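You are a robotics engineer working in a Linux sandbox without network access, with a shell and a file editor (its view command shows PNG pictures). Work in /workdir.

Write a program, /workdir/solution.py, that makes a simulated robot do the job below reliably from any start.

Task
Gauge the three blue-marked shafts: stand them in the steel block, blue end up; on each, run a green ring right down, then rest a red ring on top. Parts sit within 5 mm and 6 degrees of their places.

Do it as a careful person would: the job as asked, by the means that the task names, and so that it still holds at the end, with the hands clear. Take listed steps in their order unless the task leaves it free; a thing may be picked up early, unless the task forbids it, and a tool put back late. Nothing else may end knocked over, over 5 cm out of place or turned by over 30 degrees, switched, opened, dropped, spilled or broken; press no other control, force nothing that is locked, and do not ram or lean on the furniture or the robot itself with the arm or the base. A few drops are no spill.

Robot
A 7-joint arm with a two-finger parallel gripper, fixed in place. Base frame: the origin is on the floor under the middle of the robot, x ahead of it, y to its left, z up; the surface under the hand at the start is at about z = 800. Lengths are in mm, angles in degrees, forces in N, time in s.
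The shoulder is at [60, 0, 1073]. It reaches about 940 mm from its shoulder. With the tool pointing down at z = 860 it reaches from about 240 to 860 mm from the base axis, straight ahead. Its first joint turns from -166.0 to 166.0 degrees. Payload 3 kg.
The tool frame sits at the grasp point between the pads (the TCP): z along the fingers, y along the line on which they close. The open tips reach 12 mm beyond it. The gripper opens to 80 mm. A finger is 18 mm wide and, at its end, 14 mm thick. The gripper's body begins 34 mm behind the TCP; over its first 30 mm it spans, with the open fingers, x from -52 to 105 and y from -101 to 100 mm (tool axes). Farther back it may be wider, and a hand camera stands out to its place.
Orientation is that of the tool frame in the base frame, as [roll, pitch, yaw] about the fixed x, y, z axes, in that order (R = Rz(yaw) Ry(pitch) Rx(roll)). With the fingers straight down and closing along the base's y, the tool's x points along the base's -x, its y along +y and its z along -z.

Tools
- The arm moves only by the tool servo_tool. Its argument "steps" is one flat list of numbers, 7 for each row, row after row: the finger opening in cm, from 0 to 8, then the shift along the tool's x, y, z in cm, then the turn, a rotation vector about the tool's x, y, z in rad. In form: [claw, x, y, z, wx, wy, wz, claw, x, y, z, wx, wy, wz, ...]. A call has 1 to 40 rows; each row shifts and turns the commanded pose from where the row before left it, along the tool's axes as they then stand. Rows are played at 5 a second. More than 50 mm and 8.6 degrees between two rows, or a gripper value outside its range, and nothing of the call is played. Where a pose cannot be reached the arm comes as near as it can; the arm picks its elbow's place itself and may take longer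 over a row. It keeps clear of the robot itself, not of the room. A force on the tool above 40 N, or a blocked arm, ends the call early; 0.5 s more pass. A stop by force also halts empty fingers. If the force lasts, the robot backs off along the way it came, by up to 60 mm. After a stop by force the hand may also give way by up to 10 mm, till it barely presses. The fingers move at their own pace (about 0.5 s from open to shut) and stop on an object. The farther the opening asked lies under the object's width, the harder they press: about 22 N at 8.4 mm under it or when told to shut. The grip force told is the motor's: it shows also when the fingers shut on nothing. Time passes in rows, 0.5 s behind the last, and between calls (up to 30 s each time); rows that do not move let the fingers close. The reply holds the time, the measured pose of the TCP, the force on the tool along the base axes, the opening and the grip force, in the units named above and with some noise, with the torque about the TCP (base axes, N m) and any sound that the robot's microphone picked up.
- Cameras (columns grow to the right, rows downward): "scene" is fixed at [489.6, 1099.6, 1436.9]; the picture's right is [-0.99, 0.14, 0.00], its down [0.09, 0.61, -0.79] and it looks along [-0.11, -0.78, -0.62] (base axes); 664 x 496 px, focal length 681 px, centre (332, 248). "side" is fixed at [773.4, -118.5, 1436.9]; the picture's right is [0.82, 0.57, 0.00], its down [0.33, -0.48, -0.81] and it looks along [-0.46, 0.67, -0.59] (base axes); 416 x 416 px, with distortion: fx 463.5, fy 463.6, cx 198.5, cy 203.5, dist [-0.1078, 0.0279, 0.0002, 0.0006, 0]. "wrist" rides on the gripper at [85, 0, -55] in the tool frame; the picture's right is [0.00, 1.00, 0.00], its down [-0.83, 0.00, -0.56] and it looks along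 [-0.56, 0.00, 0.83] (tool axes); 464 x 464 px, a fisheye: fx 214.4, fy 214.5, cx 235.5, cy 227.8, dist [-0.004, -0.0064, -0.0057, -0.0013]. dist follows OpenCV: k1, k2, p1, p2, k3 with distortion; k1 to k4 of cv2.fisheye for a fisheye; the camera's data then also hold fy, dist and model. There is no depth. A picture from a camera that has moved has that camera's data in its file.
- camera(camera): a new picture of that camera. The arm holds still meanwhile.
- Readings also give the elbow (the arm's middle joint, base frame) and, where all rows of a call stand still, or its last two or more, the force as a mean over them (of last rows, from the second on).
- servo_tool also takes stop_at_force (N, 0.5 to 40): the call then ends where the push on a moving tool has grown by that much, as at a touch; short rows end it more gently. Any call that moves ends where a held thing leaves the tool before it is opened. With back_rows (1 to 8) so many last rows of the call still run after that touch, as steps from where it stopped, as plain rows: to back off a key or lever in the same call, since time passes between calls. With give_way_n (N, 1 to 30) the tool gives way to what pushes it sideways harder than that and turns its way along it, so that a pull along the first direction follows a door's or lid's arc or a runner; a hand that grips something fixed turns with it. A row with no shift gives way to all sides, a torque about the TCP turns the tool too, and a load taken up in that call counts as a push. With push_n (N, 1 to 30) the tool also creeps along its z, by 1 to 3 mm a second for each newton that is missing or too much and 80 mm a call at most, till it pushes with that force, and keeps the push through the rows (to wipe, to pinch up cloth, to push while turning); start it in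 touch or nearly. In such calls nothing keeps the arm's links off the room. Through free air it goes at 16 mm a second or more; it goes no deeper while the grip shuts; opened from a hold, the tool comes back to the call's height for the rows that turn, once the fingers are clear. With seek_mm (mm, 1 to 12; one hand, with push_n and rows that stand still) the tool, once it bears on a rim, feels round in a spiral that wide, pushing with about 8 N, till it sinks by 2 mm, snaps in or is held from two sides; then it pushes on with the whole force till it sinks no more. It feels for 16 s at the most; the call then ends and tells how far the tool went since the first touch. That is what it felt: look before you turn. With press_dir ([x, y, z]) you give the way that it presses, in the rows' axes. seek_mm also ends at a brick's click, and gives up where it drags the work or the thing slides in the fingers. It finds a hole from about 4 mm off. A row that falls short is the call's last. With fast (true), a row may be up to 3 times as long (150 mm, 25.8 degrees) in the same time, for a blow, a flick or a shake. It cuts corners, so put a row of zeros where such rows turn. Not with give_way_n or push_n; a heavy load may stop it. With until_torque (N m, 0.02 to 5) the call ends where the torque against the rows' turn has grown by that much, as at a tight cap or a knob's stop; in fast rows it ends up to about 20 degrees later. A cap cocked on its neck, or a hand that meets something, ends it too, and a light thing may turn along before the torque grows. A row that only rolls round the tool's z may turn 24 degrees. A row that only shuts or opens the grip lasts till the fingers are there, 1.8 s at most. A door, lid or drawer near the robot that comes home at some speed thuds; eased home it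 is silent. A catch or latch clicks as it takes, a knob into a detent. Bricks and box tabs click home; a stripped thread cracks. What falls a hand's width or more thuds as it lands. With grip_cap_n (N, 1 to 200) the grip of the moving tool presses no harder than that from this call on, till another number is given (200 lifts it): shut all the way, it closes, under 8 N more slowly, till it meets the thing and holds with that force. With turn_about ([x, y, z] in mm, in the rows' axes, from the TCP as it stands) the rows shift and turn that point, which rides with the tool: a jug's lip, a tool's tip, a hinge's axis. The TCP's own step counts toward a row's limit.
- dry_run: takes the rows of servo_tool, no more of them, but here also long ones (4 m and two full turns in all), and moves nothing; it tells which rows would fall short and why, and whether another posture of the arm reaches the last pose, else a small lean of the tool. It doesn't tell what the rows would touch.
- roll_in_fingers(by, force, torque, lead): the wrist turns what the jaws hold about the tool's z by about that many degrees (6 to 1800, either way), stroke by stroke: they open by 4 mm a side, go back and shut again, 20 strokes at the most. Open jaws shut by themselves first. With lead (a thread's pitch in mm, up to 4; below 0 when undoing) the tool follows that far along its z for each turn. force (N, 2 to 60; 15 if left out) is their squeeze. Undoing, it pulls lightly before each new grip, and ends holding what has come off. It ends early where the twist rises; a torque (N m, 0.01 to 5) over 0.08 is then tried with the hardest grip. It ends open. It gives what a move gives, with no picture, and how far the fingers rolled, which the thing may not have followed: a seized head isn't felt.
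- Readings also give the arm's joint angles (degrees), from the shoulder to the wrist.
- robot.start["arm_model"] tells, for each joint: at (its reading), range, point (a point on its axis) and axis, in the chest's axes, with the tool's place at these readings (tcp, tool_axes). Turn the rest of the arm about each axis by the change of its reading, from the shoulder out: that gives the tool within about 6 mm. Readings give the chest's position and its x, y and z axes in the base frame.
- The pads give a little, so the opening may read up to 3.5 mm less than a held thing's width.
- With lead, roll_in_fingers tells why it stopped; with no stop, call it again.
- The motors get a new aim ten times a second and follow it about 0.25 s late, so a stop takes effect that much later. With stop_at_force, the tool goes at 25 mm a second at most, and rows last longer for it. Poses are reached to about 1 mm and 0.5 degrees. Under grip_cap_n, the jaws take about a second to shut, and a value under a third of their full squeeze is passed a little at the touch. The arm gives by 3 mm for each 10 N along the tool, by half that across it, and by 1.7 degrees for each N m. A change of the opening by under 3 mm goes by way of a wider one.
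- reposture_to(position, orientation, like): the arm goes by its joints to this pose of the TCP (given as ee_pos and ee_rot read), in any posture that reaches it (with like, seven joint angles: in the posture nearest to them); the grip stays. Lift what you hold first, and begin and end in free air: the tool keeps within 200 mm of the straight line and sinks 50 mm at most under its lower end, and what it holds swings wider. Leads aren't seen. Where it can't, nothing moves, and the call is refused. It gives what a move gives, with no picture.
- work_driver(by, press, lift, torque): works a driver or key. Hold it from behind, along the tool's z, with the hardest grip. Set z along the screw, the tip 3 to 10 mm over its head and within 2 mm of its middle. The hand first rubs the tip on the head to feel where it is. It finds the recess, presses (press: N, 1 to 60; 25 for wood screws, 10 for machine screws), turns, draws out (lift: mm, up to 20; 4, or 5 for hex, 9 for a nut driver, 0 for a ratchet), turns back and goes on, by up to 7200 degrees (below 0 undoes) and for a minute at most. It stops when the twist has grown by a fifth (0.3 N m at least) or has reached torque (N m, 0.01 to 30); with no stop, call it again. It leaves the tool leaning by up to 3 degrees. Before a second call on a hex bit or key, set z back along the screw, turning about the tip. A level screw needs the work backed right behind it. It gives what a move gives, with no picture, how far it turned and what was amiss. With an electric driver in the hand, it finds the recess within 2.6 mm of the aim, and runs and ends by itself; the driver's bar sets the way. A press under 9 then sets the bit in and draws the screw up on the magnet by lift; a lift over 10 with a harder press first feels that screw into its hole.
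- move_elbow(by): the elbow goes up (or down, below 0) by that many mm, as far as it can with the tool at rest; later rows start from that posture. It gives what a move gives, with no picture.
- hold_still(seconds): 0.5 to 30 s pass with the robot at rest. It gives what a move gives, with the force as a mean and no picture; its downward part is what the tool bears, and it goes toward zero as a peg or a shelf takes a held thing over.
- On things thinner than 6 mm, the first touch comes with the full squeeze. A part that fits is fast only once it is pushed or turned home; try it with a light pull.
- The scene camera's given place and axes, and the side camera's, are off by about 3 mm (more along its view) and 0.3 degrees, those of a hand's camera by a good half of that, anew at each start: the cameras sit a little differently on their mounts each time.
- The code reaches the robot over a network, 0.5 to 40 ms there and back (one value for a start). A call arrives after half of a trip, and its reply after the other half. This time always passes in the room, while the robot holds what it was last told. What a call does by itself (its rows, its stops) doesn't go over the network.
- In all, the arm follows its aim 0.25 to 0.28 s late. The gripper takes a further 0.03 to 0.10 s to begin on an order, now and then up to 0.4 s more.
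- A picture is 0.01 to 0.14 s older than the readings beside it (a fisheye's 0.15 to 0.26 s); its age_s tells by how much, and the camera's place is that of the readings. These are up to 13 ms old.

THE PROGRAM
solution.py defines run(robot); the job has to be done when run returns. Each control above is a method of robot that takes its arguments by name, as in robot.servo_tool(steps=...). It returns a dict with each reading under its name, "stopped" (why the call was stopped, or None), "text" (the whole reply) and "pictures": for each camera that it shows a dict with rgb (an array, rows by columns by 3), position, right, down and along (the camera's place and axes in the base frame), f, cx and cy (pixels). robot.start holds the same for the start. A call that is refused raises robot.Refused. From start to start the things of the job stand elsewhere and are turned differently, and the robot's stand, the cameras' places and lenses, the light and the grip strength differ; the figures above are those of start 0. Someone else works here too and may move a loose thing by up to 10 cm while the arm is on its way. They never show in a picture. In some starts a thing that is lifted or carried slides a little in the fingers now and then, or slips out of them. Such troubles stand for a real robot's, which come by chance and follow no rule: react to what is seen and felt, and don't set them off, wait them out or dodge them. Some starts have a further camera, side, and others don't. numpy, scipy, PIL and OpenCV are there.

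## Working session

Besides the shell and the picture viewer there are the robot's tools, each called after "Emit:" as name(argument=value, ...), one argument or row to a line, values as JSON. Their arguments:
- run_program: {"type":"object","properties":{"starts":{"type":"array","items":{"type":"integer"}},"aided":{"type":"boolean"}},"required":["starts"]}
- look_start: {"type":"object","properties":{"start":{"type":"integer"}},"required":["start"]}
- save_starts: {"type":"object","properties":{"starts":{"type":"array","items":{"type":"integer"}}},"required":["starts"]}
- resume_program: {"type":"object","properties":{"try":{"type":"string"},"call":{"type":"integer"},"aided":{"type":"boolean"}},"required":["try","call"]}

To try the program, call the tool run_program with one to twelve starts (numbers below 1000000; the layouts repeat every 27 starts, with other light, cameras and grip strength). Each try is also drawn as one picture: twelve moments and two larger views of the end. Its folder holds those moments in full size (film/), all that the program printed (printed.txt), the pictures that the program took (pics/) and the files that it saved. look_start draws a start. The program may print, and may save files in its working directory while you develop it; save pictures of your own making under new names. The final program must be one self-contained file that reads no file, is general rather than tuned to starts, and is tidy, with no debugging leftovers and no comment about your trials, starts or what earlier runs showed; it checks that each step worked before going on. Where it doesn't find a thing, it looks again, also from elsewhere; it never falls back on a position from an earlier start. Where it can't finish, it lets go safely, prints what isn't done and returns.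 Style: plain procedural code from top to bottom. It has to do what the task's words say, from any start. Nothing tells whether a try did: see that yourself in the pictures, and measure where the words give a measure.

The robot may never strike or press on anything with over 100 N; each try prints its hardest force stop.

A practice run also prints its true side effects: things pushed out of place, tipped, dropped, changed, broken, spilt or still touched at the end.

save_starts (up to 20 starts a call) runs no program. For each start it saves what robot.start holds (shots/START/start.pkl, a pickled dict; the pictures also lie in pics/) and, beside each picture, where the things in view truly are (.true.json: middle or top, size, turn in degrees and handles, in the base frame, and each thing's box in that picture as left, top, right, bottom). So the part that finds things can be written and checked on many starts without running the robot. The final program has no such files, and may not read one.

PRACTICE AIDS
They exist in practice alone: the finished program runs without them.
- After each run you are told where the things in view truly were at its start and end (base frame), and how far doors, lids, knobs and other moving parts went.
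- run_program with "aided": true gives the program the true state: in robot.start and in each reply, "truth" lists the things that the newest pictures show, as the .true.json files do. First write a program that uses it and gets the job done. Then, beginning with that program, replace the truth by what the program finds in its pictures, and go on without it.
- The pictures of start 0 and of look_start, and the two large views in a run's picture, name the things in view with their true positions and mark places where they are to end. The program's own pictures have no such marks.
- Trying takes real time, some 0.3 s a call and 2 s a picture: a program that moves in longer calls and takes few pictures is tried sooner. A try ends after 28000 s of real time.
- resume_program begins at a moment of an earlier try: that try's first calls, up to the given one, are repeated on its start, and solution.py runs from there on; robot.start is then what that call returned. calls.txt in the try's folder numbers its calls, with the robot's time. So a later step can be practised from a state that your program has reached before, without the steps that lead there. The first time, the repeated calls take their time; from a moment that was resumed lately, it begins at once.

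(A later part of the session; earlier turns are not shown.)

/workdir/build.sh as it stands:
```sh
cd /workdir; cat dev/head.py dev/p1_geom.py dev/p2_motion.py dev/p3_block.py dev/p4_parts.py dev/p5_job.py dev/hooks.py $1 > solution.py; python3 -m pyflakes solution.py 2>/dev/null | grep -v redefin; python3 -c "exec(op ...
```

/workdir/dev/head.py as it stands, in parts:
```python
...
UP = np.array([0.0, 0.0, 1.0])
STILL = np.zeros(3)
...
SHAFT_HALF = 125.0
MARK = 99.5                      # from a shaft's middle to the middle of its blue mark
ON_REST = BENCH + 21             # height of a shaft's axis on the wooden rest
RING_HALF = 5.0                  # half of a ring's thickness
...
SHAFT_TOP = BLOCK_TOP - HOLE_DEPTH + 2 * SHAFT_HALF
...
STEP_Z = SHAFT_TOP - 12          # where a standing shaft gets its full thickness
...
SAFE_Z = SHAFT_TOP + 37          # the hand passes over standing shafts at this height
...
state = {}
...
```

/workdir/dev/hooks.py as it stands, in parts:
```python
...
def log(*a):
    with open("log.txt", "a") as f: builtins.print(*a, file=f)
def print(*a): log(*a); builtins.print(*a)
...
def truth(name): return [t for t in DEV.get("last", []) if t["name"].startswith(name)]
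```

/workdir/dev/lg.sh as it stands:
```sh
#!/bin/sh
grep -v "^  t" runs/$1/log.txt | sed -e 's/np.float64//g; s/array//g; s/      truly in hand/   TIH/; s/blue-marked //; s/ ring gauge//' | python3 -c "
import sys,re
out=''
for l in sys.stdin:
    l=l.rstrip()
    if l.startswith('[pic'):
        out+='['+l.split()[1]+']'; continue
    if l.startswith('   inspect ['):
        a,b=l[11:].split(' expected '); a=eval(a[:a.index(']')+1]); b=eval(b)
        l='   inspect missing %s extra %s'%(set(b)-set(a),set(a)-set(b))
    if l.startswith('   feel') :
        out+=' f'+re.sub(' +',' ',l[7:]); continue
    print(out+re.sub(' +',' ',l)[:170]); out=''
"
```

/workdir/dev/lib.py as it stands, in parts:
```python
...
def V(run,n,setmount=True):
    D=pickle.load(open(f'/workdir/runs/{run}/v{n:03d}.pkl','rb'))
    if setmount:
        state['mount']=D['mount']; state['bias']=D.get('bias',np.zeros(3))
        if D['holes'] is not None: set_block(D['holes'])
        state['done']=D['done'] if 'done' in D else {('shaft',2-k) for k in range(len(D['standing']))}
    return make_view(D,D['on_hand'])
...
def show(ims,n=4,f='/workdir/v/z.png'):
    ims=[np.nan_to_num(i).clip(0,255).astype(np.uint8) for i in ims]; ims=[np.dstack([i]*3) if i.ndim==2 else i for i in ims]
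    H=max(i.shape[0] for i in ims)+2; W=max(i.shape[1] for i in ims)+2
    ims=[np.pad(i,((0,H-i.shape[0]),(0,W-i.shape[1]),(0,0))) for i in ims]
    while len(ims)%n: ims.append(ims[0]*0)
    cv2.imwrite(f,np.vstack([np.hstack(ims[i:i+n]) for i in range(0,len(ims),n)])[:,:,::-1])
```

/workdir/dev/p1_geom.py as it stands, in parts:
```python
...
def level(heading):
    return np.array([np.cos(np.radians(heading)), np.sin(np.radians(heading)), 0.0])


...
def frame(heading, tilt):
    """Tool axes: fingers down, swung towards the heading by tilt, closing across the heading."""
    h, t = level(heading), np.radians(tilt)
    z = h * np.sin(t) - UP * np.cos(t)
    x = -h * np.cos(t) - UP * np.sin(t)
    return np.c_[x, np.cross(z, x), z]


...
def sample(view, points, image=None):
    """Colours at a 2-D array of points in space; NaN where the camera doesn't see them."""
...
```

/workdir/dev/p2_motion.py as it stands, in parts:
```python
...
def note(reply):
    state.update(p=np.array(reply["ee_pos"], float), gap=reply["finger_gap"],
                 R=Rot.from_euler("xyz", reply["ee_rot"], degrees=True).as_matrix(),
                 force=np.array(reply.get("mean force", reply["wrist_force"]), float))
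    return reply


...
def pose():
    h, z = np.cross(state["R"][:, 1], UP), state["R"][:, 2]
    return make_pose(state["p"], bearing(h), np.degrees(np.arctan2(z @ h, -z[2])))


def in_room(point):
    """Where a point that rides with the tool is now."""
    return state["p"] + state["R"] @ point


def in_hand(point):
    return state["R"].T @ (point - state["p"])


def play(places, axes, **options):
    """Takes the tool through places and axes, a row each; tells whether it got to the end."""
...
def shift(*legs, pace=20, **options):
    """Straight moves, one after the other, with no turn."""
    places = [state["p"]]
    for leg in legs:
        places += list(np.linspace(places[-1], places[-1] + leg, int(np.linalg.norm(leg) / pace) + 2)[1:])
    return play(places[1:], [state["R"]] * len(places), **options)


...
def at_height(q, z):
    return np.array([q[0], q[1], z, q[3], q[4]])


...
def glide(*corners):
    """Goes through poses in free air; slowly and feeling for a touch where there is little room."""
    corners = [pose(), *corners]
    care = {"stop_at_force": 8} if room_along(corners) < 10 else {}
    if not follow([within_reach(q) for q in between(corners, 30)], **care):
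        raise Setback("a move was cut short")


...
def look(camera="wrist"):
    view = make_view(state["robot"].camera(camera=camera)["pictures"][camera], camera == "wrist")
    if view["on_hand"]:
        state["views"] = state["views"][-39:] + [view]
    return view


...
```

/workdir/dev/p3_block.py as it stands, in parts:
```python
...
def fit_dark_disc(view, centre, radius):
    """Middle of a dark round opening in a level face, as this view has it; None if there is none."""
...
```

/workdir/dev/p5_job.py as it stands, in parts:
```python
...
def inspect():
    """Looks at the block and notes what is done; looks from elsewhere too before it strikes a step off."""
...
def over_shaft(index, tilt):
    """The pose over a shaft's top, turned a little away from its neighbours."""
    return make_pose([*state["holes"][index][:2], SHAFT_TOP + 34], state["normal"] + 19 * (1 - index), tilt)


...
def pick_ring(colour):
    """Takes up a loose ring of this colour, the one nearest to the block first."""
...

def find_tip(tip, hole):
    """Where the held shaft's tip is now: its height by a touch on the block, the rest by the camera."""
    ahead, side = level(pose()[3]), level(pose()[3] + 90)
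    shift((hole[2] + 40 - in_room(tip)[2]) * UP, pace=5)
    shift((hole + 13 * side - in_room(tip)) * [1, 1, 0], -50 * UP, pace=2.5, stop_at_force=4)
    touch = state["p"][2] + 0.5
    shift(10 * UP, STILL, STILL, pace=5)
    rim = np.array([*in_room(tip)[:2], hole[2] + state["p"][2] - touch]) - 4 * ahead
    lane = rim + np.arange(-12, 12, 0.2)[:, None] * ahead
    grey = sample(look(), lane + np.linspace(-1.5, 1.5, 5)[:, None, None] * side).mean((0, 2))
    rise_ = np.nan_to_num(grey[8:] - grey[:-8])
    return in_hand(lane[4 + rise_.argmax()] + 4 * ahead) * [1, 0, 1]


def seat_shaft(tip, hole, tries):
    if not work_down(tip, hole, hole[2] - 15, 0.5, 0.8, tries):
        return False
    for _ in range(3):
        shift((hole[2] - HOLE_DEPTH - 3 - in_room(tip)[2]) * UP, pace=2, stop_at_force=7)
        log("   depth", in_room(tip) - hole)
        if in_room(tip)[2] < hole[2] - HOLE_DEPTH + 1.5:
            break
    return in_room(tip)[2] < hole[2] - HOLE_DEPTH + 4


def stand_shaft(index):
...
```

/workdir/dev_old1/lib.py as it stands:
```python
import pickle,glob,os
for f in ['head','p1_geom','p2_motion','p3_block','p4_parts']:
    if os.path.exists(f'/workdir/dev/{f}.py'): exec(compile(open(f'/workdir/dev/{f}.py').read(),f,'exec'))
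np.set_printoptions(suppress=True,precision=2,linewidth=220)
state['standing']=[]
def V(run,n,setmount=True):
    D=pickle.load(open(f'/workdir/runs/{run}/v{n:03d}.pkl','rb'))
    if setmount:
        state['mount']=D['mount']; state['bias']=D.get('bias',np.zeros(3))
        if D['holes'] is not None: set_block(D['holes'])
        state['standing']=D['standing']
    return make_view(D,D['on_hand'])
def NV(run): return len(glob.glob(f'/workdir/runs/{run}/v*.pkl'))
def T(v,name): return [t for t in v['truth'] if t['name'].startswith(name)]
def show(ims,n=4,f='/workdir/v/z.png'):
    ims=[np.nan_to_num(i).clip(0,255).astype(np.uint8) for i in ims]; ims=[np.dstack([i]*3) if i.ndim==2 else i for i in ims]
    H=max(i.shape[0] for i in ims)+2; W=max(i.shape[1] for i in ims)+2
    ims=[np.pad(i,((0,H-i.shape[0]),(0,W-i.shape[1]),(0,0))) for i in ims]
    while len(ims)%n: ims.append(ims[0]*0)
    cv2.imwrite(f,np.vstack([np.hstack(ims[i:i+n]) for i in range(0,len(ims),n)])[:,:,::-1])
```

```bash
cd /workdir; grep -A10 "\[pic 48 " runs/020_start34/log.txt | cut -c1-140; cat > /tmp/t_jam.py <<'E'

def run(robot):
    state.clear()
    state.update({"robot": robot, "opening": 0, "mount": np.zeros(6), "bias": np.zeros(3), "done": set(),
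                  "views": [], "low things": [], "trail": [], "tried": [], "blocked": []})
    note(robot.start); look()
    rng = np.random.default_rng(2)
    t = [t for t in truth("green") if t["centre"][2] > 1000][0]
    h0, t0 = pose()[3:]
    mid = np.array([0, 0, 8.3]); c = np.array([519.0, 398.0, 1051])
    for k in range(48):
        d = [0, 0, 3][k % 3] * (k > 11); R0 = frame(h0, t0 + d)
        goal = c - R0 @ mid + [*rng.uniform(-1.8, 1.8, 2), 18]
        shift((goal[2] - state["p"][2]) * UP, pace=3, stop_at_force=12)
        play([goal] * 6, [R0] * 6)
        shift(-24 * UP, pace=1.6, stop_at_force=4)
        res = in_room(mid) - c
        look(); u = [t for t in truth("green") if t["centre"][2] > 1000][0]
        s = [(t["centre"], t["yaw"], t["tilt"]) for t in truth("blue") if abs(t["centre"][0] - 519) < 9]
        log("HOP", k, d, res.round(1), u["centre"], u["tilt"], s)
E
sh build.sh /tmp/t_jam.py
```

```text
[pic 48 wrist place_ring]
      truly in hand green ring gauge [-0.   0.4  8.5] [ 520.  398. 1084.] 135.0 0 [1079.0, 1089.0]
  t501 c160 shift<place_ring<gauge_shafts [ 519.9  397.8 1078.2   63.9   -0. ] F [-0.2  0.1 -0.7] gap 30.4 [19, 10, 22, 104, -4, 65, -20]  
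  t506 c161 shift<work_down<place_ring<gauge_shafts [ 519.9  396.8 1059.3   63.9   -0. ] F [-0.8  0.4  0. ] gap 30.4 [19, 11, 22, 106, -5, 6
   feel [   0.68   -1.13 1046.2 ]
  t509 c162 shift<work_down<place_ring<gauge_shafts [ 518.7  399.5 1059.3   63.9   -0. ] F [ 0.3 -0.3 -0.4] gap 30.4 [19, 11, 22, 106, -5, 6
   feel [  -0.52    1.57 1046.2 ]
  t511 c163 shift<work_down<place_ring<gauge_shafts [ 518.9  396.9 1058.9   63.9   -0. ] F [ 0.3 -0.1 -0.6] gap 30.4 [19, 11, 22, 106, -4, 6
   feel [  -0.32   -1.03 1045.8 ]
  t513 c164 shift<work_down<place_ring<gauge_shafts [ 520.   398.8 1059.4   63.9   -0. ] F [0.3 0.  0.2] gap 30.4 [19, 11, 22, 106, -5, 63, 
   feel [   0.78    0.87 1046.3 ]
```

Emit:
resume_program(
  try="020_start34",
  call=160,
  aided=true,
)

```text
start 34: the program crashed; ended at 498 s after 1 calls; force stops 0; side effects: none; picture: runs/027_start34/film.png
truly, at the start (base frame, mm): blue-marked shaft middle [404.0, 246.0, 821.0], turned -45.0 degrees; blue-marked shaft middle [434.0, 273.0, 821.0], turned -45.0 degrees; blue-marked shaft middle [464.0, 299.0, 821.0], turned -45.0 degrees; green ring gauge middle [352.0, 429.0, 805.0], turned 116.0 degrees; green ring gauge middle [301.0, 498.0, 805.0], turned -39.0 degrees; green ring gauge middle [221.0, 521.0, 805.0], turned 9.0 degrees; red ring gauge middle [627.0, 133.0, 805.0], turned -133.0 degrees; red ring gauge middle [574.0, 320.0, 805.0], turned 33.0 degrees; red ring gauge middle [616.0, 362.0, 805.0], turned -20.0 degrees; long shaft rest middle [434.0, 273.0, 811.0], turned -45.0 degrees; gauge block middle [479.0, 437.0, 819.0], turned -45.0 degrees
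truly, at the end (base frame, mm): blue-marked shaft middle [516.0, 411.0, 963.0], turned -147.0 degrees; blue-marked shaft middle [435.0, 273.0, 821.0], turned -45.0 degrees; blue-marked shaft middle [371.0, 596.0, 824.0], turned -61.0 degrees; green ring gauge middle [352.0, 429.0, 805.0], turned 116.0 degrees; green ring gauge middle [301.0, 498.0, 805.0], turned -39.0 degrees; green ring gauge middle [221.0, 521.0, 805.0], turned 9.0 degrees; red ring gauge middle [627.0, 133.0, 805.0], turned -133.0 degrees; red ring gauge middle [628.0, 209.0, 805.0], turned -8.0 degrees; red ring gauge middle [663.0, 277.0, 805.0], turned 8.0 degrees; gauge block middle [479.0, 437.0, 819.0], turned -45.0 degrees; idle roller middle [729.0, 362.0, 850.0], turned to 0.0 degrees (shut 0.0, open 360.0); long shaft rest middle [435.0, 273.0, 811.0], turned -45.0 degrees; driven roller middle [748.0, 381.0, 850.0], turned to 0.0 degrees (shut 0.0, open 360.0); power key of the roller stand middle [709.0, 341.0, 821.0], slid to -0.0 (shut 0.0, open 2.0); reject crate middle [537.0, 622.0, 837.0], turned -45.0 degrees
truly, parts that move: idle roller turns from 0 (shut) to 360 (open) degrees: 0 at the start, 0 to 0 on the way, 0 at the end; power key of the roller stand slides from 0 (shut) to 2 (open) mm: -0 at the start, -0 to -0 on the way, -0 at the end; right bench drawer slides from 0 (shut) to 340 (open) mm: 0 at the start, 0 to 0 on the way, 0 at the end; driven roller turns from 0 (shut) to 360 (open) degrees: 0 at the start, 0 to 0 on the way, 0 at the end
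Traceback (most recent call last):
  File "solution.py", line 1082, in run
    t = [t for t in truth("green") if t["centre"][2] > 1000][0]
        ~~~~~~~~~~~~~~~~~~~~~~~~~~~~~~~~~~~~~~~~~~~~~~~~~~~~^^^
IndexError: list index out of range
```

```bash
cd /workdir; head -4 runs/027_start34/log.txt | cut -c1-150; grep HOP runs/027_start34/log.txt | cut -c5-
```

```text
  t498 c0 _run_code<_run_module_as_main [ 520.6  398.9 1109.4   64.    -0.1] F [0.8 0.  0.9] gap 0.0 [20, 10, 22, 100, -4, 70, -20]  
[pic 0 wrist run]
```

```bash
cd /workdir; python3 - <<'E'
import re
p=open('dev/p5_job.py').read()
old=p[p.index("def find_tip"):p.index("def seat_shaft")]
new='''def find_tip(tip, hole):
    """Where the held shaft's tip is now: its height by a touch on the block, the rest by the camera."""
    ahead, side = level(pose()[3]), level(pose()[3] + 90)
    shift((hole[2] + 12 - in_room(tip)[2]) * UP, pace=5)
    shift((hole + 13 * side - in_room(tip)) * [1, 1, 0], -24 * UP, pace=2, stop_at_force=4)
    touch = state["p"][2]
    shift(6 * UP, STILL, STILL, pace=5)
    view = look()
    end = np.array([*in_room(tip)[:2], hole[2] + state["p"][2] - touch])
    spokes = np.array([level(pose()[3] + angle) for angle in range(110, 251, 10)])
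    offsets = np.arange(-10, 10, 0.2)[:, None, None] * ahead + np.arange(-2, 2.1, 0.2)[:, None] * side
    rims = [np.log(40 + sample(view, end + offsets.reshape(-1, 1, 3) + radius * spokes).mean(-1).clip(0)) for radius in (4.2, 5.8)]
    contrast = np.nan_to_num(rims[1] - rims[0]).mean(1)
    log("   tip", touch, end - hole, offsets.reshape(-1, 3)[contrast.argmax()] @ np.c_[ahead, side], contrast.max(), fit_dark_disc(view, hole, 4.5), hole)
    return in_hand(end + offsets.reshape(-1, 3)[contrast.argmax()])


'''
open('dev/p5_job.py','w').write(p.replace(old,new))
E
cat > /tmp/t_jam.py <<'E'

_seat = seat_shaft
def seat_shaft(tip, hole, tries):
    if tries == 4:
        t2 = find_tip(tip, hole)
        log("   TIP model", tip, "seen", t2, "diff (ahead, side, up)", (state["R"] @ (t2 - tip)) @ np.c_[level(pose()[3]), level(pose()[3] + 90), UP])
        tip = t2
    ok = _seat(tip, hole, 14)
    log("   SEATED", (in_room(tip) - hole) @ np.c_[level(pose()[3]), level(pose()[3] + 90), UP], state["force"])
    return ok

def make_room(): pass
def gauge_shafts():
    for i in (2, 1, 0):
        inspect(); stand_shaft(i)
    inspect()
    middle, tilt = pick_ring("green")
    over = over_shaft(1, tilt); glide(at_height(pose(), SAFE_Z), over)
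    rng = np.random.default_rng(2); hole = state["holes"][1]
    bottom = middle - RING_HALF * frame(0, tilt).T @ UP
    out = []
    for k in range(75):
        d = [0, 0, 3][k % 3] * (k > 14); R0 = frame(over[3], tilt + d)
        goal = np.array([*(hole[:2] + rng.uniform(-1.2, 1.2, 2)), SHAFT_TOP + 6]) - R0 @ bottom
        shift((goal[2] - state["p"][2]) * UP, pace=3, stop_at_force=12)
        play([goal] * 5, [R0] * 5)
        if k % 6 == 0: look()
        shift((STEP_Z - 6 - in_room(bottom)[2]) * UP, pace=1.6, stop_at_force=4)
        p1 = in_room(bottom) - hole * [1, 1, 0]; res = [p1[2] - STEP_Z]
        if res[0] > -3:
            for f in (4, 8):
                shift(-5 * UP, pace=1.0, stop_at_force=f)
                res.append(in_room(bottom)[2] - STEP_Z)
                if res[-1] < -3: break
        out.append((d, p1, res)); log("HOP", k, d, p1, np.round(res, 1))
    pickle.dump(out, open("hops.pkl", "wb"))
E
sh build.sh /tmp/t_jam.py
```

```text
(no output)
```

Emit:
run_program(
  starts=[51,2,44],
  aided=true,
)

```text
start 51: the program ran to its end; ended at 143 s after 65 calls; force stops 0; side effects: sample shaft is still touched; picture: runs/028_start51/film.png
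truly, at the start (base frame, mm): blue-marked shaft middle [487.0, 466.0, 821.0], turned -46.0 degrees; blue-marked shaft middle [517.0, 493.0, 821.0], turned -46.0 degrees; blue-marked shaft middle [548.0, 519.0, 821.0], turned -46.0 degrees; green ring gauge middle [422.0, 670.0, 805.0], turned -125.0 degrees; green ring gauge middle [337.0, 676.0, 805.0], turned 64.0 degrees; green ring gauge middle [352.0, 592.0, 805.0], turned -89.0 degrees; red ring gauge middle [762.0, 361.0, 805.0], turned -151.0 degrees; red ring gauge middle [719.0, 511.0, 805.0], turned 20.0 degrees; red ring gauge middle [573.0, 384.0, 805.0], turned 169.0 degrees; top tool cabinet drawer middle [395.0, -254.0, 841.0], slid to 0.0 (shut 0.0, open 375.0)
truly, at the end (base frame, mm): blue-marked shaft middle [488.0, 467.0, 821.0], turned -46.0 degrees; blue-marked shaft middle [518.0, 494.0, 821.0], turned -46.0 degrees; blue-marked shaft middle [546.0, 649.0, 963.0], turned 90.0 degrees; green ring gauge middle [422.0, 670.0, 805.0], turned -125.0 degrees; green ring gauge middle [337.0, 676.0, 805.0], turned 64.0 degrees; green ring gauge middle [352.0, 592.0, 805.0], turned -89.0 degrees; red ring gauge middle [762.0, 361.0, 805.0], turned -151.0 degrees; red ring gauge middle [719.0, 511.0, 805.0], turned 20.0 degrees; red ring gauge middle [573.0, 384.0, 805.0], turned 169.0 degrees; gauge block middle [585.0, 614.0, 819.0], turned -45.0 degrees; long shaft rest middle [518.0, 493.0, 811.0], turned -46.0 degrees; reject crate middle [643.0, 799.0, 837.0], turned -45.0 degrees; notched comb middle [355.0, 812.0, 811.0], turned -45.0 degrees; idle roller middle [835.0, 538.0, 850.0], turned to 0.0 degrees (shut 0.0, open 360.0); power key of the roller stand middle [815.0, 518.0,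 821.0], slid to -0.0 (shut 0.0, open 2.0); notched comb middle [321.0, 839.0, 811.0], turned -45.0 degrees
truly, parts that move: top tool cabinet drawer slides from 0 (shut) to 375 (open) mm: 0 at the start, 0 to 0 on the way, 0 at the end; power key of the roller stand slides from 0 (shut) to 2 (open) mm: -0 at the start, -0 to -0 on the way, -0 at the end; idle roller turns from 0 (shut) to 360 (open) degrees: 0 at the start, 0 to 0 on the way, 0 at the end; right bench drawer slides from 0 (shut) to 340 (open) mm: 0 at the start, 0 to 0 on the way, 0 at the end; driven roller turns from 0 (shut) to 360 (open) degrees: 0 at the start, 0 to 0 on the way, 0 at the end
Stopped: the shaft does not go into its hole
Not done: shaft at the left hole
Not done: shaft at the middle hole
Not done: shaft at the right hole
Not done: green ring at the right hole
Not done: green ring at the middle hole
Not done: green ring at the left hole
Not done: red ring at the right hole
Not done: red ring at the middle hole
Not done: red ring at the left hole

start 2: the program ran to its end; ended at 259 s after 119 calls; force stops 0; side effects: sample shaft is still touched; picture: runs/028_start2/film.png
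truly, at the start (base frame, mm): blue-marked shaft middle [376.0, 444.0, 821.0], turned -41.0 degrees; blue-marked shaft middle [404.0, 473.0, 821.0], turned -41.0 degrees; blue-marked shaft middle [431.0, 502.0, 821.0], turned -41.0 degrees; green ring gauge middle [325.0, 682.0, 805.0], turned -108.0 degrees; green ring gauge middle [297.0, 593.0, 805.0], turned -133.0 degrees; green ring gauge middle [398.0, 633.0, 805.0], turned -65.0 degrees; red ring gauge middle [611.0, 335.0, 805.0], turned -84.0 degrees; red ring gauge middle [645.0, 384.0, 805.0], turned 115.0 degrees; red ring gauge middle [639.0, 263.0, 805.0], turned -123.0 degrees; long shaft rest middle [404.0, 473.0, 811.0], turned -41.0 degrees; gauge block middle [515.0, 543.0, 819.0], turned -45.0 degrees
truly, at the end (base frame, mm): blue-marked shaft middle [375.0, 443.0, 821.0], turned -41.0 degrees; blue-marked shaft middle [514.0, 543.0, 963.0], turned -72.0 degrees; blue-marked shaft middle [475.0, 583.0, 933.0], turned 136.0 degrees; green ring gauge middle [325.0, 682.0, 805.0], turned -108.0 degrees; green ring gauge middle [297.0, 593.0, 805.0], turned -133.0 degrees; green ring gauge middle [398.0, 633.0, 805.0], turned -65.0 degrees; red ring gauge middle [611.0, 335.0, 805.0], turned -84.0 degrees; red ring gauge middle [645.0, 384.0, 805.0], turned 115.0 degrees; red ring gauge middle [639.0, 263.0, 805.0], turned -123.0 degrees; gauge block middle [515.0, 543.0, 819.0], turned -45.0 degrees; long shaft rest middle [403.0, 472.0, 811.0], turned -41.0 degrees; reject crate middle [572.0, 729.0, 837.0], turned -45.0 degrees; idle roller middle [765.0, 468.0, 850.0], turned to 0.0 degrees (shut 0.0, open 360.0); power key of the roller stand middle [744.0, 447.0, 821.0], slid to -0.0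 (shut 0.0, open 2.0); driven roller middle [784.0, 487.0, 850.0], turned to 0.0 degrees (shut 0.0, open 360.0); notched comb middle [284.0, 741.0, 811.0], turned -45.0 degrees
truly, parts that move: idle roller turns from 0 (shut) to 360 (open) degrees: 0 at the start, 0 to 0 on the way, 0 at the end; power key of the roller stand slides from 0 (shut) to 2 (open) mm: -0 at the start, -0 to -0 on the way, -0 at the end; right bench drawer slides from 0 (shut) to 340 (open) mm: 0 at the start, 0 to 0 on the way, 0 at the end; driven roller turns from 0 (shut) to 360 (open) degrees: 0 at the start, 0 to 0 on the way, 0 at the end; digital scale tare button slides from 0 (shut) to 2 (open) mm: -0 at the start, -0 to -0 on the way, -0 at the end
Stopped: the shaft does not go into its hole
Not done: shaft at the middle hole
Not done: shaft at the right hole
Not done: green ring at the right hole
Not done: green ring at the middle hole
Not done: green ring at the left hole
Not done: red ring at the right hole
Not done: red ring at the middle hole
Not done: red ring at the left hole

start 44: the program ran to its end; ended at 139 s after 65 calls; force stops 0; side effects: sample shaft is still touched; picture: runs/028_start44/film.png
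truly, at the start (base frame, mm): blue-marked shaft middle [518.0, -58.0, 821.0], turned -86.0 degrees; blue-marked shaft middle [558.0, -57.0, 821.0], turned -86.0 degrees; blue-marked shaft middle [598.0, -56.0, 821.0], turned -86.0 degrees; green ring gauge middle [692.0, 93.0, 805.0], turned 177.0 degrees; green ring gauge middle [616.0, 129.0, 805.0], turned 132.0 degrees; green ring gauge middle [676.0, 182.0, 805.0], turned 72.0 degrees; red ring gauge middle [714.0, -229.0, 805.0], turned 167.0 degrees; red ring gauge middle [657.0, -270.0, 805.0], turned 12.0 degrees; red ring gauge middle [589.0, -310.0, 805.0], turned -136.0 degrees
truly, at the end (base frame, mm): blue-marked shaft middle [518.0, -58.0, 821.0], turned -86.0 degrees; blue-marked shaft middle [558.0, -57.0, 821.0], turned -86.0 degrees; blue-marked shaft middle [698.0, -25.0, 963.0], turned -138.0 degrees; green ring gauge middle [692.0, 93.0, 805.0], turned 177.0 degrees; green ring gauge middle [616.0, 129.0, 805.0], turned 132.0 degrees; green ring gauge middle [676.0, 182.0, 805.0], turned 72.0 degrees; red ring gauge middle [714.0, -229.0, 805.0], turned 167.0 degrees; red ring gauge middle [657.0, -270.0, 805.0], turned 12.0 degrees; red ring gauge middle [589.0, -310.0, 805.0], turned -136.0 degrees; gauge block middle [698.0, -80.0, 819.0], turned -90.0 degrees; long shaft rest middle [558.0, -57.0, 811.0], turned -86.0 degrees; reject crate middle [870.0, 10.0, 837.0], turned -90.0 degrees; notched comb middle [675.0, 223.0, 811.0], turned -90.0 degrees; notched comb middle [670.0, 266.0, 811.0], turned -90.0 degrees; idle roller middle [822.0, -310.0, 850.0], turned to 0.0 degrees (shut 0.0, open 360.0); power key of the roller stand middle [792.0, -310.0, 821.0], slid to -0.0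 (shut 0.0, open 2.0)
truly, parts that move: idle roller turns from 0 (shut) to 360 (open) degrees: 0 at the start, 0 to 0 on the way, 0 at the end; power key of the roller stand slides from 0 (shut) to 2 (open) mm: -0 at the start, -0 to -0 on the way, -0 at the end; driven roller turns from 0 (shut) to 360 (open) degrees: 0 at the start, 0 to 0 on the way, 0 at the end; right bench drawer slides from 0 (shut) to 340 (open) mm: 0 at the start, 0 to 0 on the way, 0 at the end
Stopped: the shaft does not go into its hole
Not done: shaft at the left hole
Not done: shaft at the middle hole
Not done: shaft at the right hole
Not done: green ring at the right hole
Not done: green ring at the middle hole
Not done: green ring at the left hole
Not done: red ring at the right hole
Not done: red ring at the middle hole
Not done: red ring at the left hole
```

```bash
cd /workdir; for s in 51 2 44; do dev/lg.sh 028_start$s | cut -c1-420; echo; done
```

```text
[0][1][2][3][4][5][6] inspect missing set() extra set() {0, 1, 2} {}
[7][8] shaft [478.47 591.66 818.32] 0.18726205774366028 [133.88 -1.34] 0.72858715
[9][10] TIH shaft [-2.1 39.9 0.3] [518. 494. 821.] -46.0 10 [815.0, 827.0]
 TIH shaft [-0.5 0.3 1.6] [548. 520. 821.] -46.0 37 [814.0, 828.0]
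[11] TIH shaft [-0.1 0.2 2.1] [ 545. 653. 1001.] 100.0 91 [876.0, 1126.0]
[12] TIH shaft [-0.4 -0.2 1.7] [532. 653. 969.] 101.0 91 [843.0, 1094.0]
 tip 964.0 [-14.18 -0.68 5.6 ] [ 5.4 -0.4] 0.40513772 [545.86 653.72 838. ] [545.72 653.48 838. ]
 TIP model [102.96 0. 71.17] seen [100.64 -0.4 76.12] diff (ahead, side, up) [ 5.4 -0.4 -0.84]
 f [ 0.55 1.68 838.12] f [ 0.11 -0.9 838.13] f [ 0.81 0.3 838.03] f [ -0.19 0.5 838.13] f [ -0.61 -0.91 838.03] f [ 0.31 0.9 838.13] f [ -0.19 -1. 838.23] f [ -0.09 -0.1 838.13] f [ -0.33 0.09 838.13] f [ 0.19 -0.61 838.13] f [ -0.91 0.39 838.03] f [ 2.63 0.61 838.23] f [ -0.89 -1.3 838.13] f [ 1.09 -1.31 838.33] SEATED [-1.39 -0.98 0.33] [-0.4 -0.1 0.9]
[13] TIH shaft [-0.6 0.1 1.6] [533. 652. 970.] 99.0 91 [844.0, 1095.0]
 tip 964.0 [-12.55 -1.21 6.4 ] [5.2 0.2] 0.44267493 [545.76 653.88 838. ] [545.72 653.48 838. ]
 tip now [100.77 0.2 75.97]
 f [ 0.14 0.86 838. ] f [ -0.28 -1.15 838. ] f [ 0.32 1.05 837.9 ] f [ -0.86 -0.84 838.1 ] f [ 1.64 0.66 838.2 ] f [ -1.38 -0.45 838.1 ] f [ -0.11 -0.66 838.2 ] f [ -0.6 0.54 838.1 ] f [ 0.62 -0.25 837.9 ] f [ 0.42 -0.55 837.9 ] f [ -0.56 1.14 838.14] f [ 0.66 -0.01 838.01] f [ -0.7 -0.92 837.75] f [ -0.52 -0.03 837.95] SEATED [ 0.01 0.52 -0.05] [0.3 0.5 0.4]
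Stopped: the shaft does not go into its hole
Not done: shaft at the left hole
Not done: shaft at the middle hole
Not done: shaft at the right hole
Not done: green ring at the right hole
Not done: green ring at the middle hole
Not done: green ring at the left hole
Not done: red ring at the right hole
Not done: red ring at the middle hole
Not done: red ring at the left hole

[0][1][2][3][4][5][6] inspect missing set() extra set() {0, 1, 2} {}
[7][8] shaft [357.46 565.91 822.12] 0.06039854490515009 [139.54 0.78] 0.7372017
[9][10] TIH shaft [-2.2 39.7 -0.1] [404. 473. 821.] -41.0 10 [815.0, 827.0]
 TIH shaft [-0.9 0.1 0.8] [431. 502. 821.] -41.0 34 [814.0, 828.0]
[11] TIH shaft [-0.9 0.3 2. ] [ 477. 584. 1003.] -111.0 89 [878.0, 1129.0]
[12] TIH shaft [-1.3 0.3 1.8] [462. 582. 969.] -111.0 89 [844.0, 1094.0]
 tip 963.2 [-12.96 -2.25 5.7 ] [ 2.4 -0.2] 0.5601546 [475.1 581.84 838. ] [474.92 582.54 838. ]
 TIP model [103.93 -0. 71.55] seen [101.77 -0.19 72.98] diff (ahead, side, up) [ 2.4 -0.2 0.97]
 f [ -0.32 0.61 837.72] f [ -0.3 -0.28 837.72] f [ 0.08 -0.06 837.72] f [ 1.6 1.22 837.92] f [ 1.52 -0.17 837.82] f [ -1.1 0.32 837.92] f [ 0.8 0.22 837.82] f [ 0.6 -0.68 837.92] f [ 0.6 1.02 837.92] f [ -0.72 -0.89 837.72] f [ 0.48 -1.29 837.82] f [ 0.29 1.19 837.92] f [ -0.39 -0.5 837.92] f [ 0.77 -0.22 837.72] SEATED [-0.28 -0.75 -0.28] [-0.3 -0.2 0.1]
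[13] TIH shaft [-1.6 0.2 2.2] [461. 582. 969.] -86.0 89 [844.0, 1094.0]
 tip 962.9 [-13.52 -1.82 6. ] [ 1. -0.4] 0.52608025 [475.06 582.01 838. ] [474.92 582.54 838. ]
 tip now [102.32 -0.4 71.67]
 f [ 1.4 0.31 838.2 ] f [ 0.2 0.01 838. ] f [ -1. 0.71 838.1 ] f [ -0.31 -0.59 838.2 ] f [ -0.21 0.51 838.1 ] f [ 0.7 -0.29 837.9 ] f [ -1.3 0.71 838.1 ] f [ 0.07 -1.1 838.1 ] f [ -0.73 0.1 838.3 ] f [ 0.89 0.61 837.9 ] f [ -0.68 1.16 817.79] depth [ -0.08 1.36 -29.81]
 SEATED [ 1.37 -0.03 -29.81] [ 0. -0.3 0.6]
[14] inspect missing set() extra set() {0, 1} {}
[15][16] shaft [329.47 537.54 821.5 ] 0.16233360632627894 [139.36 -0.48] 0.7376516
[17][18] TIH shaft [-2.8 40.8 -1.2] [375. 443. 821.] -41.0 17 [815.0, 827.0]
 TIH shaft [-1.1 0.6 0.4] [403. 472. 821.] -41.0 8 [815.0, 827.0]
[19] TIH shaft [-1.1 0.4 -0.1] [ 514. 543. 1008.] 17.0 90 [883.0, 1133.0]
[20] TIH shaft [-1.5 0.3 0.3] [500. 541. 970.] 13.0 90 [845.0, 1095.0]
 tip 962.0 [-13.5 -1.86 6.9 ] [ 2. -0.] 0.308126 [514.63 542.81 838. ] [514.53 542.96 838. ]
 TIP model [103.05 -0. 70.87] seen [101.05 -0.01 71.94] diff (ahead, side, up) [2. 0. 1.06]
 f [ 0.3 1.02 838.2 ] f [ -0.16 -0.28 837.99] f [ 0.92 0.53 838.1 ] f [ -1.18 0.33 838. ] f [ -0.1 0.65 838.01] f [ 1.32 -0.47 838. ] f [ -0.48 0.33 838. ] f [ 0.42 -1.67 837.9 ] f [ 1.29 0.22 838. ] f [ 0.12 0.63 837.8 ] f [ -0.48 -1.17 838. ] f [ 0.97 0.01 838. ] f [ 0.52 -1.57 838. ] f [ 0.82 0.43 838. ] SEATED [ 0.36 -0.86 0. ] [-0.7 -0.2 0.5]
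[21] TIH shaft [-1.1 0.1 -0.1] [500. 542. 969.] -58.0 90 [844.0, 1094.0]
 TIH shaft [ 4.5 21.5 55.7] [475. 583. 933.] 137.0 90 [808.0, 1058.0]
 tip 962.1 [-13.7 -0.26 5.9 ] [ 0.4 -0. ] 0.29235852 [514.67 542.61 838. ] [514.53 542.96 838. ]
 tip now [102.03 -0.01 70.67]
 f [ -0.76 -0.57 838. ] f [ 1.21 0.94 837.8 ] f [ -0.63 0.01 838. ] f [ 1.12 0.17 837.71] f [ -0.38 -0.03 837.91] f [ 0.82 -0.53 838.01] f [ 0.14 0.78 837.91] f [ 0.12 -0.03 838.01] f [ 0.32 -1.43 838.01] f [ -0.06 -0.45 837.9 ] f [ -0.74 1.29 838.01] f [ -1. 0.89 837.91] f [ -0.24 -1.02 838.09] f [ 0.21 0.41 837.9 ] SEATED [ 0.39 -0.24 -0.1 ] [ 0.4 -0.8 0.2]
Stopped: the shaft does not go into its hole
Not done: shaft at the middle hole
Not done: shaft at the right hole
Not done: green ring at the right hole
Not done: green ring at the middle hole
Not done: green ring at the left hole
Not done: red ring at the right hole
Not done: red ring at the middle hole
Not done: red ring at the left hole

[0][1][2][3][4][5][6] inspect missing set() extra set() {0, 1, 2} {}
[7][8] shaft [590.72 42.69 821.52] 0.0855503273695593 [94.48 0.06] 0.7419019
[9][10] TIH shaft [-2.8 40.5 -0.7] [558. -57. 821.] -86.0 11 [815.0, 827.0]
 TIH shaft [-0.9 -0.4 0.3] [599. -56. 821.] -86.0 37 [814.0, 828.0]
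[11] TIH shaft [-0.8 0.3 0.4] [ 698. -24. 1002.] -152.0 90 [877.0, 1127.0]
[12] TIH shaft [-0.7 0.1 0.2] [688. -15. 969.] -147.0 90 [844.0, 1094.0]
 tip 962.6 [-10.41 8.41 6. ] [2.2 0.2] 0.5415737 [697.47 -24.04 838. ] [697.79 -23.73 838. ]
 TIP model [102.87 -0. 70.35] seen [101.61 0.2 72.15] diff (ahead, side, up) [2.2 0.2 0.02]
 f [ 0.65 -0.66 838.1 ] f [ -1.1 0.49 838. ] f [ 0.56 -0.58 838.1 ] f [ -0.14 0.62 838. ] f [ -0.24 -0.18 837.9 ] f [ 0.96 0.22 837.8 ] f [ -0.64 -0.38 837.8 ] f [ -0.04 0.22 838.3 ] f [ -0.05 -1.06 838.1 ] f [ 0.36 1.22 837.7 ] f [ 1.02 0.21 838.01] f [ -0.47 1.59 837.91] f [ 0.86 0.2 838.01] f [ -1.47 -0.31 838.01] SEATED [-1.19 0.92 0.01] [0.3 0.7 0.4]
[13] TIH shaft [-1.3 0.1 0.6] [688. -15. 969.] -133.0 89 [844.0, 1094.0]
 tip 962.7 [-10.34 8.09 5.5 ] [1.6 0. ] 0.5338828 [697.8 -24.1 838. ] [697.79 -23.73 838. ]
 tip now [102.03 -0. 71.72]
 f [ 0.09 -0.09 837.7 ] f [ -0.17 0.39 837.7 ] f [ -0.37 -0.33 837.7 ] f [ 0.69 0.19 837.91] f [ 0.89 -1.11 837.71] f [ -1.27 0.74 837.72] f [ -0.74 -1.48 837.8 ] f [ 0.26 -0.48 837.7 ] f [ 0.4 0.88 837.8 ] f [ -1.14 -0.38 837.7 ] f [ -0.34 1.52 837.9 ] f [ -0.84 0.22 837.8 ] f [ 0.6 -1.22 837.9 ] f [ 0.56 -0.18 837.9 ] SEATED [ 0.22 -0.54 -0.1 ] [-0.6 0.3 0.4]
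Stopped: the shaft does not go into its hole
Not done: shaft at the left hole
Not done: shaft at the middle hole
Not done: shaft at the right hole
Not done: green ring at the right hole
Not done: green ring at the middle hole
Not done: green ring at the left hole
Not done: red ring at the right hole
Not done: red ring at the middle hole
Not done: red ring at the left hole
```

```bash
cd /workdir; grep "   tip 9" runs/028_start44/log.txt; cat > /tmp/a.py <<'E'
exec(open('/workdir/dev/lib.py').read())
ims=[]
for run,ns in [('028_start51',[12,13]),('028_start2',[12,13,20,21]),('028_start44',[12,13])]:
    for n in ns:
        v=V(run,n)
        im=cv2.resize(v['img'][40:90,215:260],None,fx=10,fy=10,interpolation=cv2.INTER_CUBIC)
        g=v['img'][40:90,233:238].mean((1,2)); d=np.diff(g); k=d[:40].argmin(); w=-d[k-2:k+3].clip(None,0); print(run,n,'edge row',(40.5+np.average(np.arange(k-2,k+3),weights=w)).round(2), g[k-4:k+6].round())
        ims.append(im[::-1,::-1])
show(ims,4)
E
python3 /tmp/a.py
```

```text
   tip 962.6 [-10.41   8.41   6.  ] [2.2 0.2] 0.5415737 [697.47 -24.04 838.  ] [697.79 -23.73 838.  ]
   tip 962.7 [-10.34   8.09   5.5 ] [1.6 0. ] 0.5338828 [697.8 -24.1 838. ] [697.79 -23.73 838.  ]
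028_start51 12 edge row 67.49 [175. 186. 195. 198. 178. 127. 108. 113. 118. 121.]
028_start51 13 edge row 66.76 [201. 212. 219. 225. 218. 147. 111. 114. 117. 120.]
028_start2 12 edge row 64.8 [189. 208. 220. 229. 229. 144. 108. 111. 113. 116.]
028_start2 13 edge row 62.98 [182. 197. 212. 225. 226. 169. 115. 116. 120. 122.]
028_start2 20 edge row 73.36 [126. 126. 128. 130. 125.  99. 121. 129. 127. 127.]
028_start2 21 edge row 63.72 [134. 133. 138. 139. 138. 119. 112. 115. 118. 119.]
028_start44 12 edge row 60.65 [224. 237. 245. 249. 230. 151. 111. 115. 119. 121.]
028_start44 13 edge row 59.34 [187. 201. 210. 209. 175. 117.  99. 103. 105. 108.]
```

View /workdir/v/z.png

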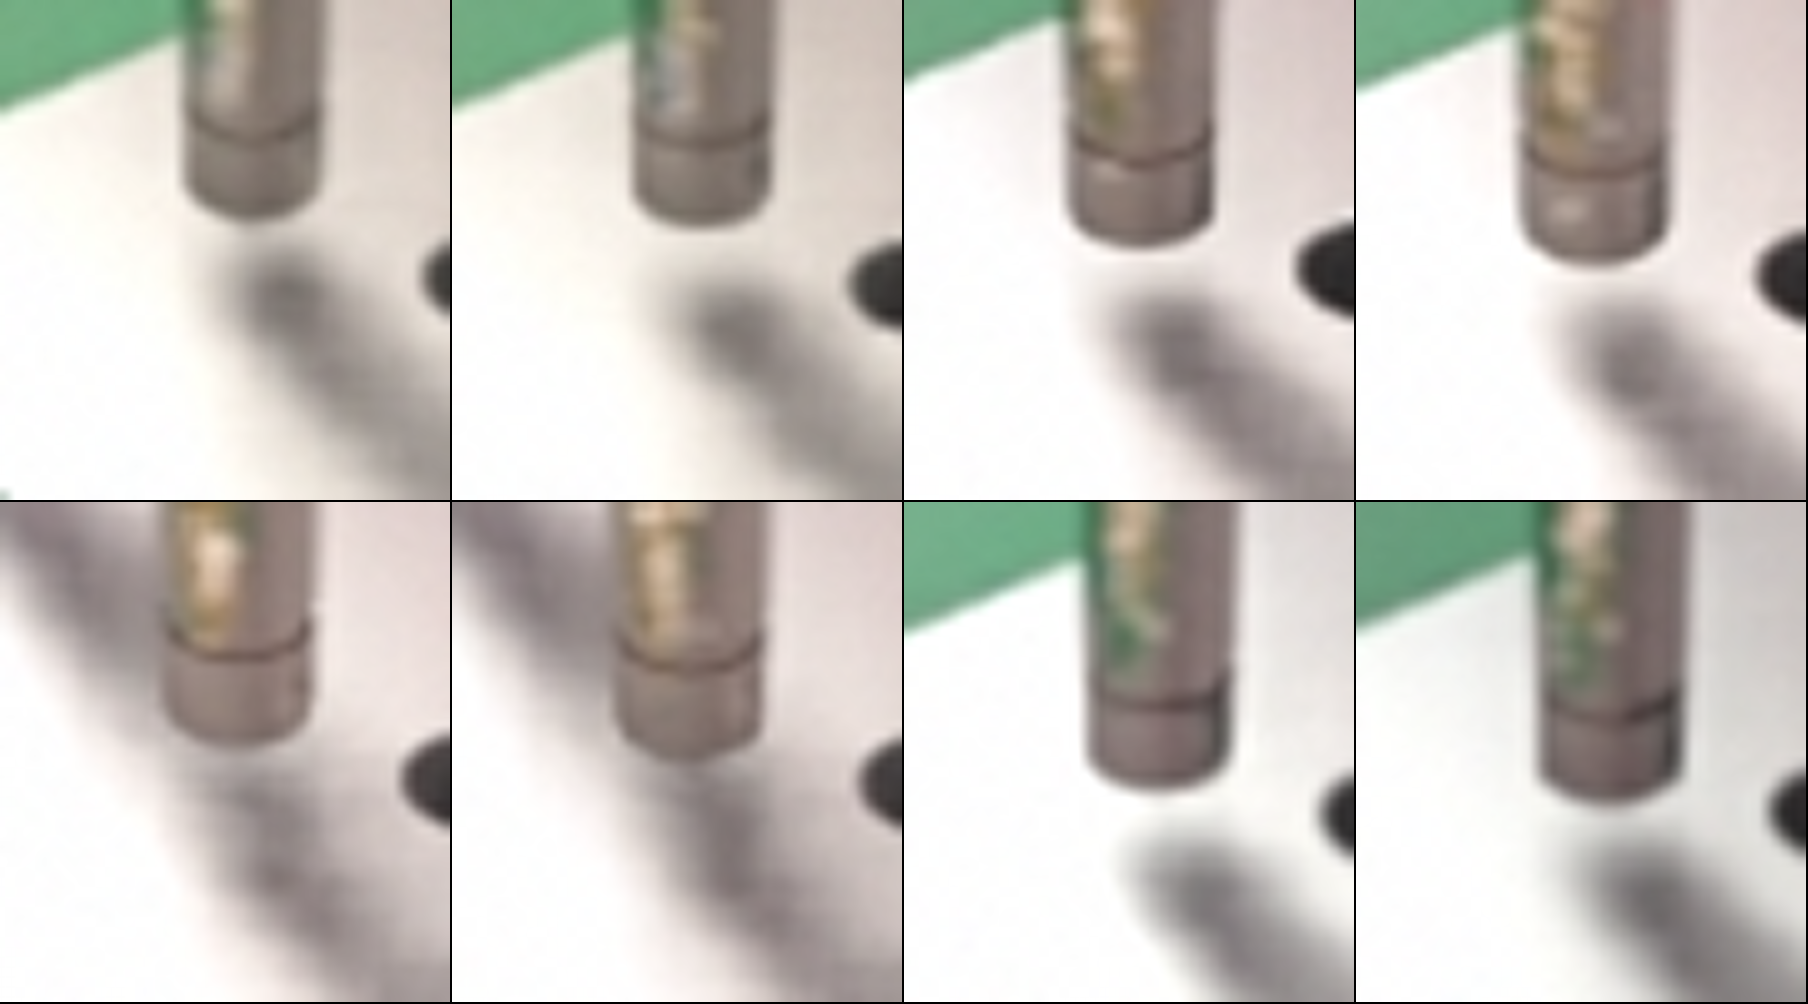

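```bash
cd /workdir; python3 - <<'E'
import re
p=open('dev/p5_job.py').read()
old=p[p.index("def find_tip"):p.index("def seat_shaft")]
new='''def find_tip(tip, hole):
    """Where the held shaft's tip is now: its height by a touch on the block, the rest by its outline beside the hole."""
    ahead, side = level(pose()[3]), level(pose()[3] + 90)
    shift((hole[2] + 12 - in_room(tip)[2]) * UP, pace=5)
    shift((hole + 13 * side - in_room(tip)) * [1, 1, 0], -24 * UP, pace=1.6, stop_at_force=4)
    touch = state["p"][2]
    shift(6 * UP, STILL, STILL, pace=5)
    view = look()
    places = np.array([*in_room(tip)[:2], hole[2] + state["p"][2] - touch]) + np.reshape(
        np.arange(-10, 14, 0.2)[:, None, None] * ahead + np.arange(-2, 2.1, 0.2)[:, None] * side, (-1, 1, 3))
    spokes = np.array([level(pose()[3] + angle) for angle in range(110, 251, 10)])
    inside, outside = (np.log(40 + sample(view, places + radius * spokes).mean(-1).clip(0)) for radius in (4.2, 5.8))
    found = places[np.nan_to_num(outside - inside).mean(1).argmax(), 0] - CHAMFER * ahead
    seen = fit_dark_disc(view, hole, 4.5)
    log("   tip", touch, (found - in_room(tip)) @ np.c_[ahead, side, UP], np.nan_to_num(outside - inside).mean(1).max(), seen is not None and (hole - seen) @ np.c_[ahead, side])
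    return in_hand(found if seen is None else found + hole - seen)


'''
open('dev/p5_job.py','w').write(p.replace(old,new))
h=open('dev/head.py').read()
h=h.replace("MARK = 99.5 ","CHAMFER = 2.0                    # by which a shaft's end looks shorter from above\nMARK = 99.5 ")
open('dev/head.py','w').write(h)
E
sh build.sh /tmp/t_jam.py
```

```text
(no output)
```

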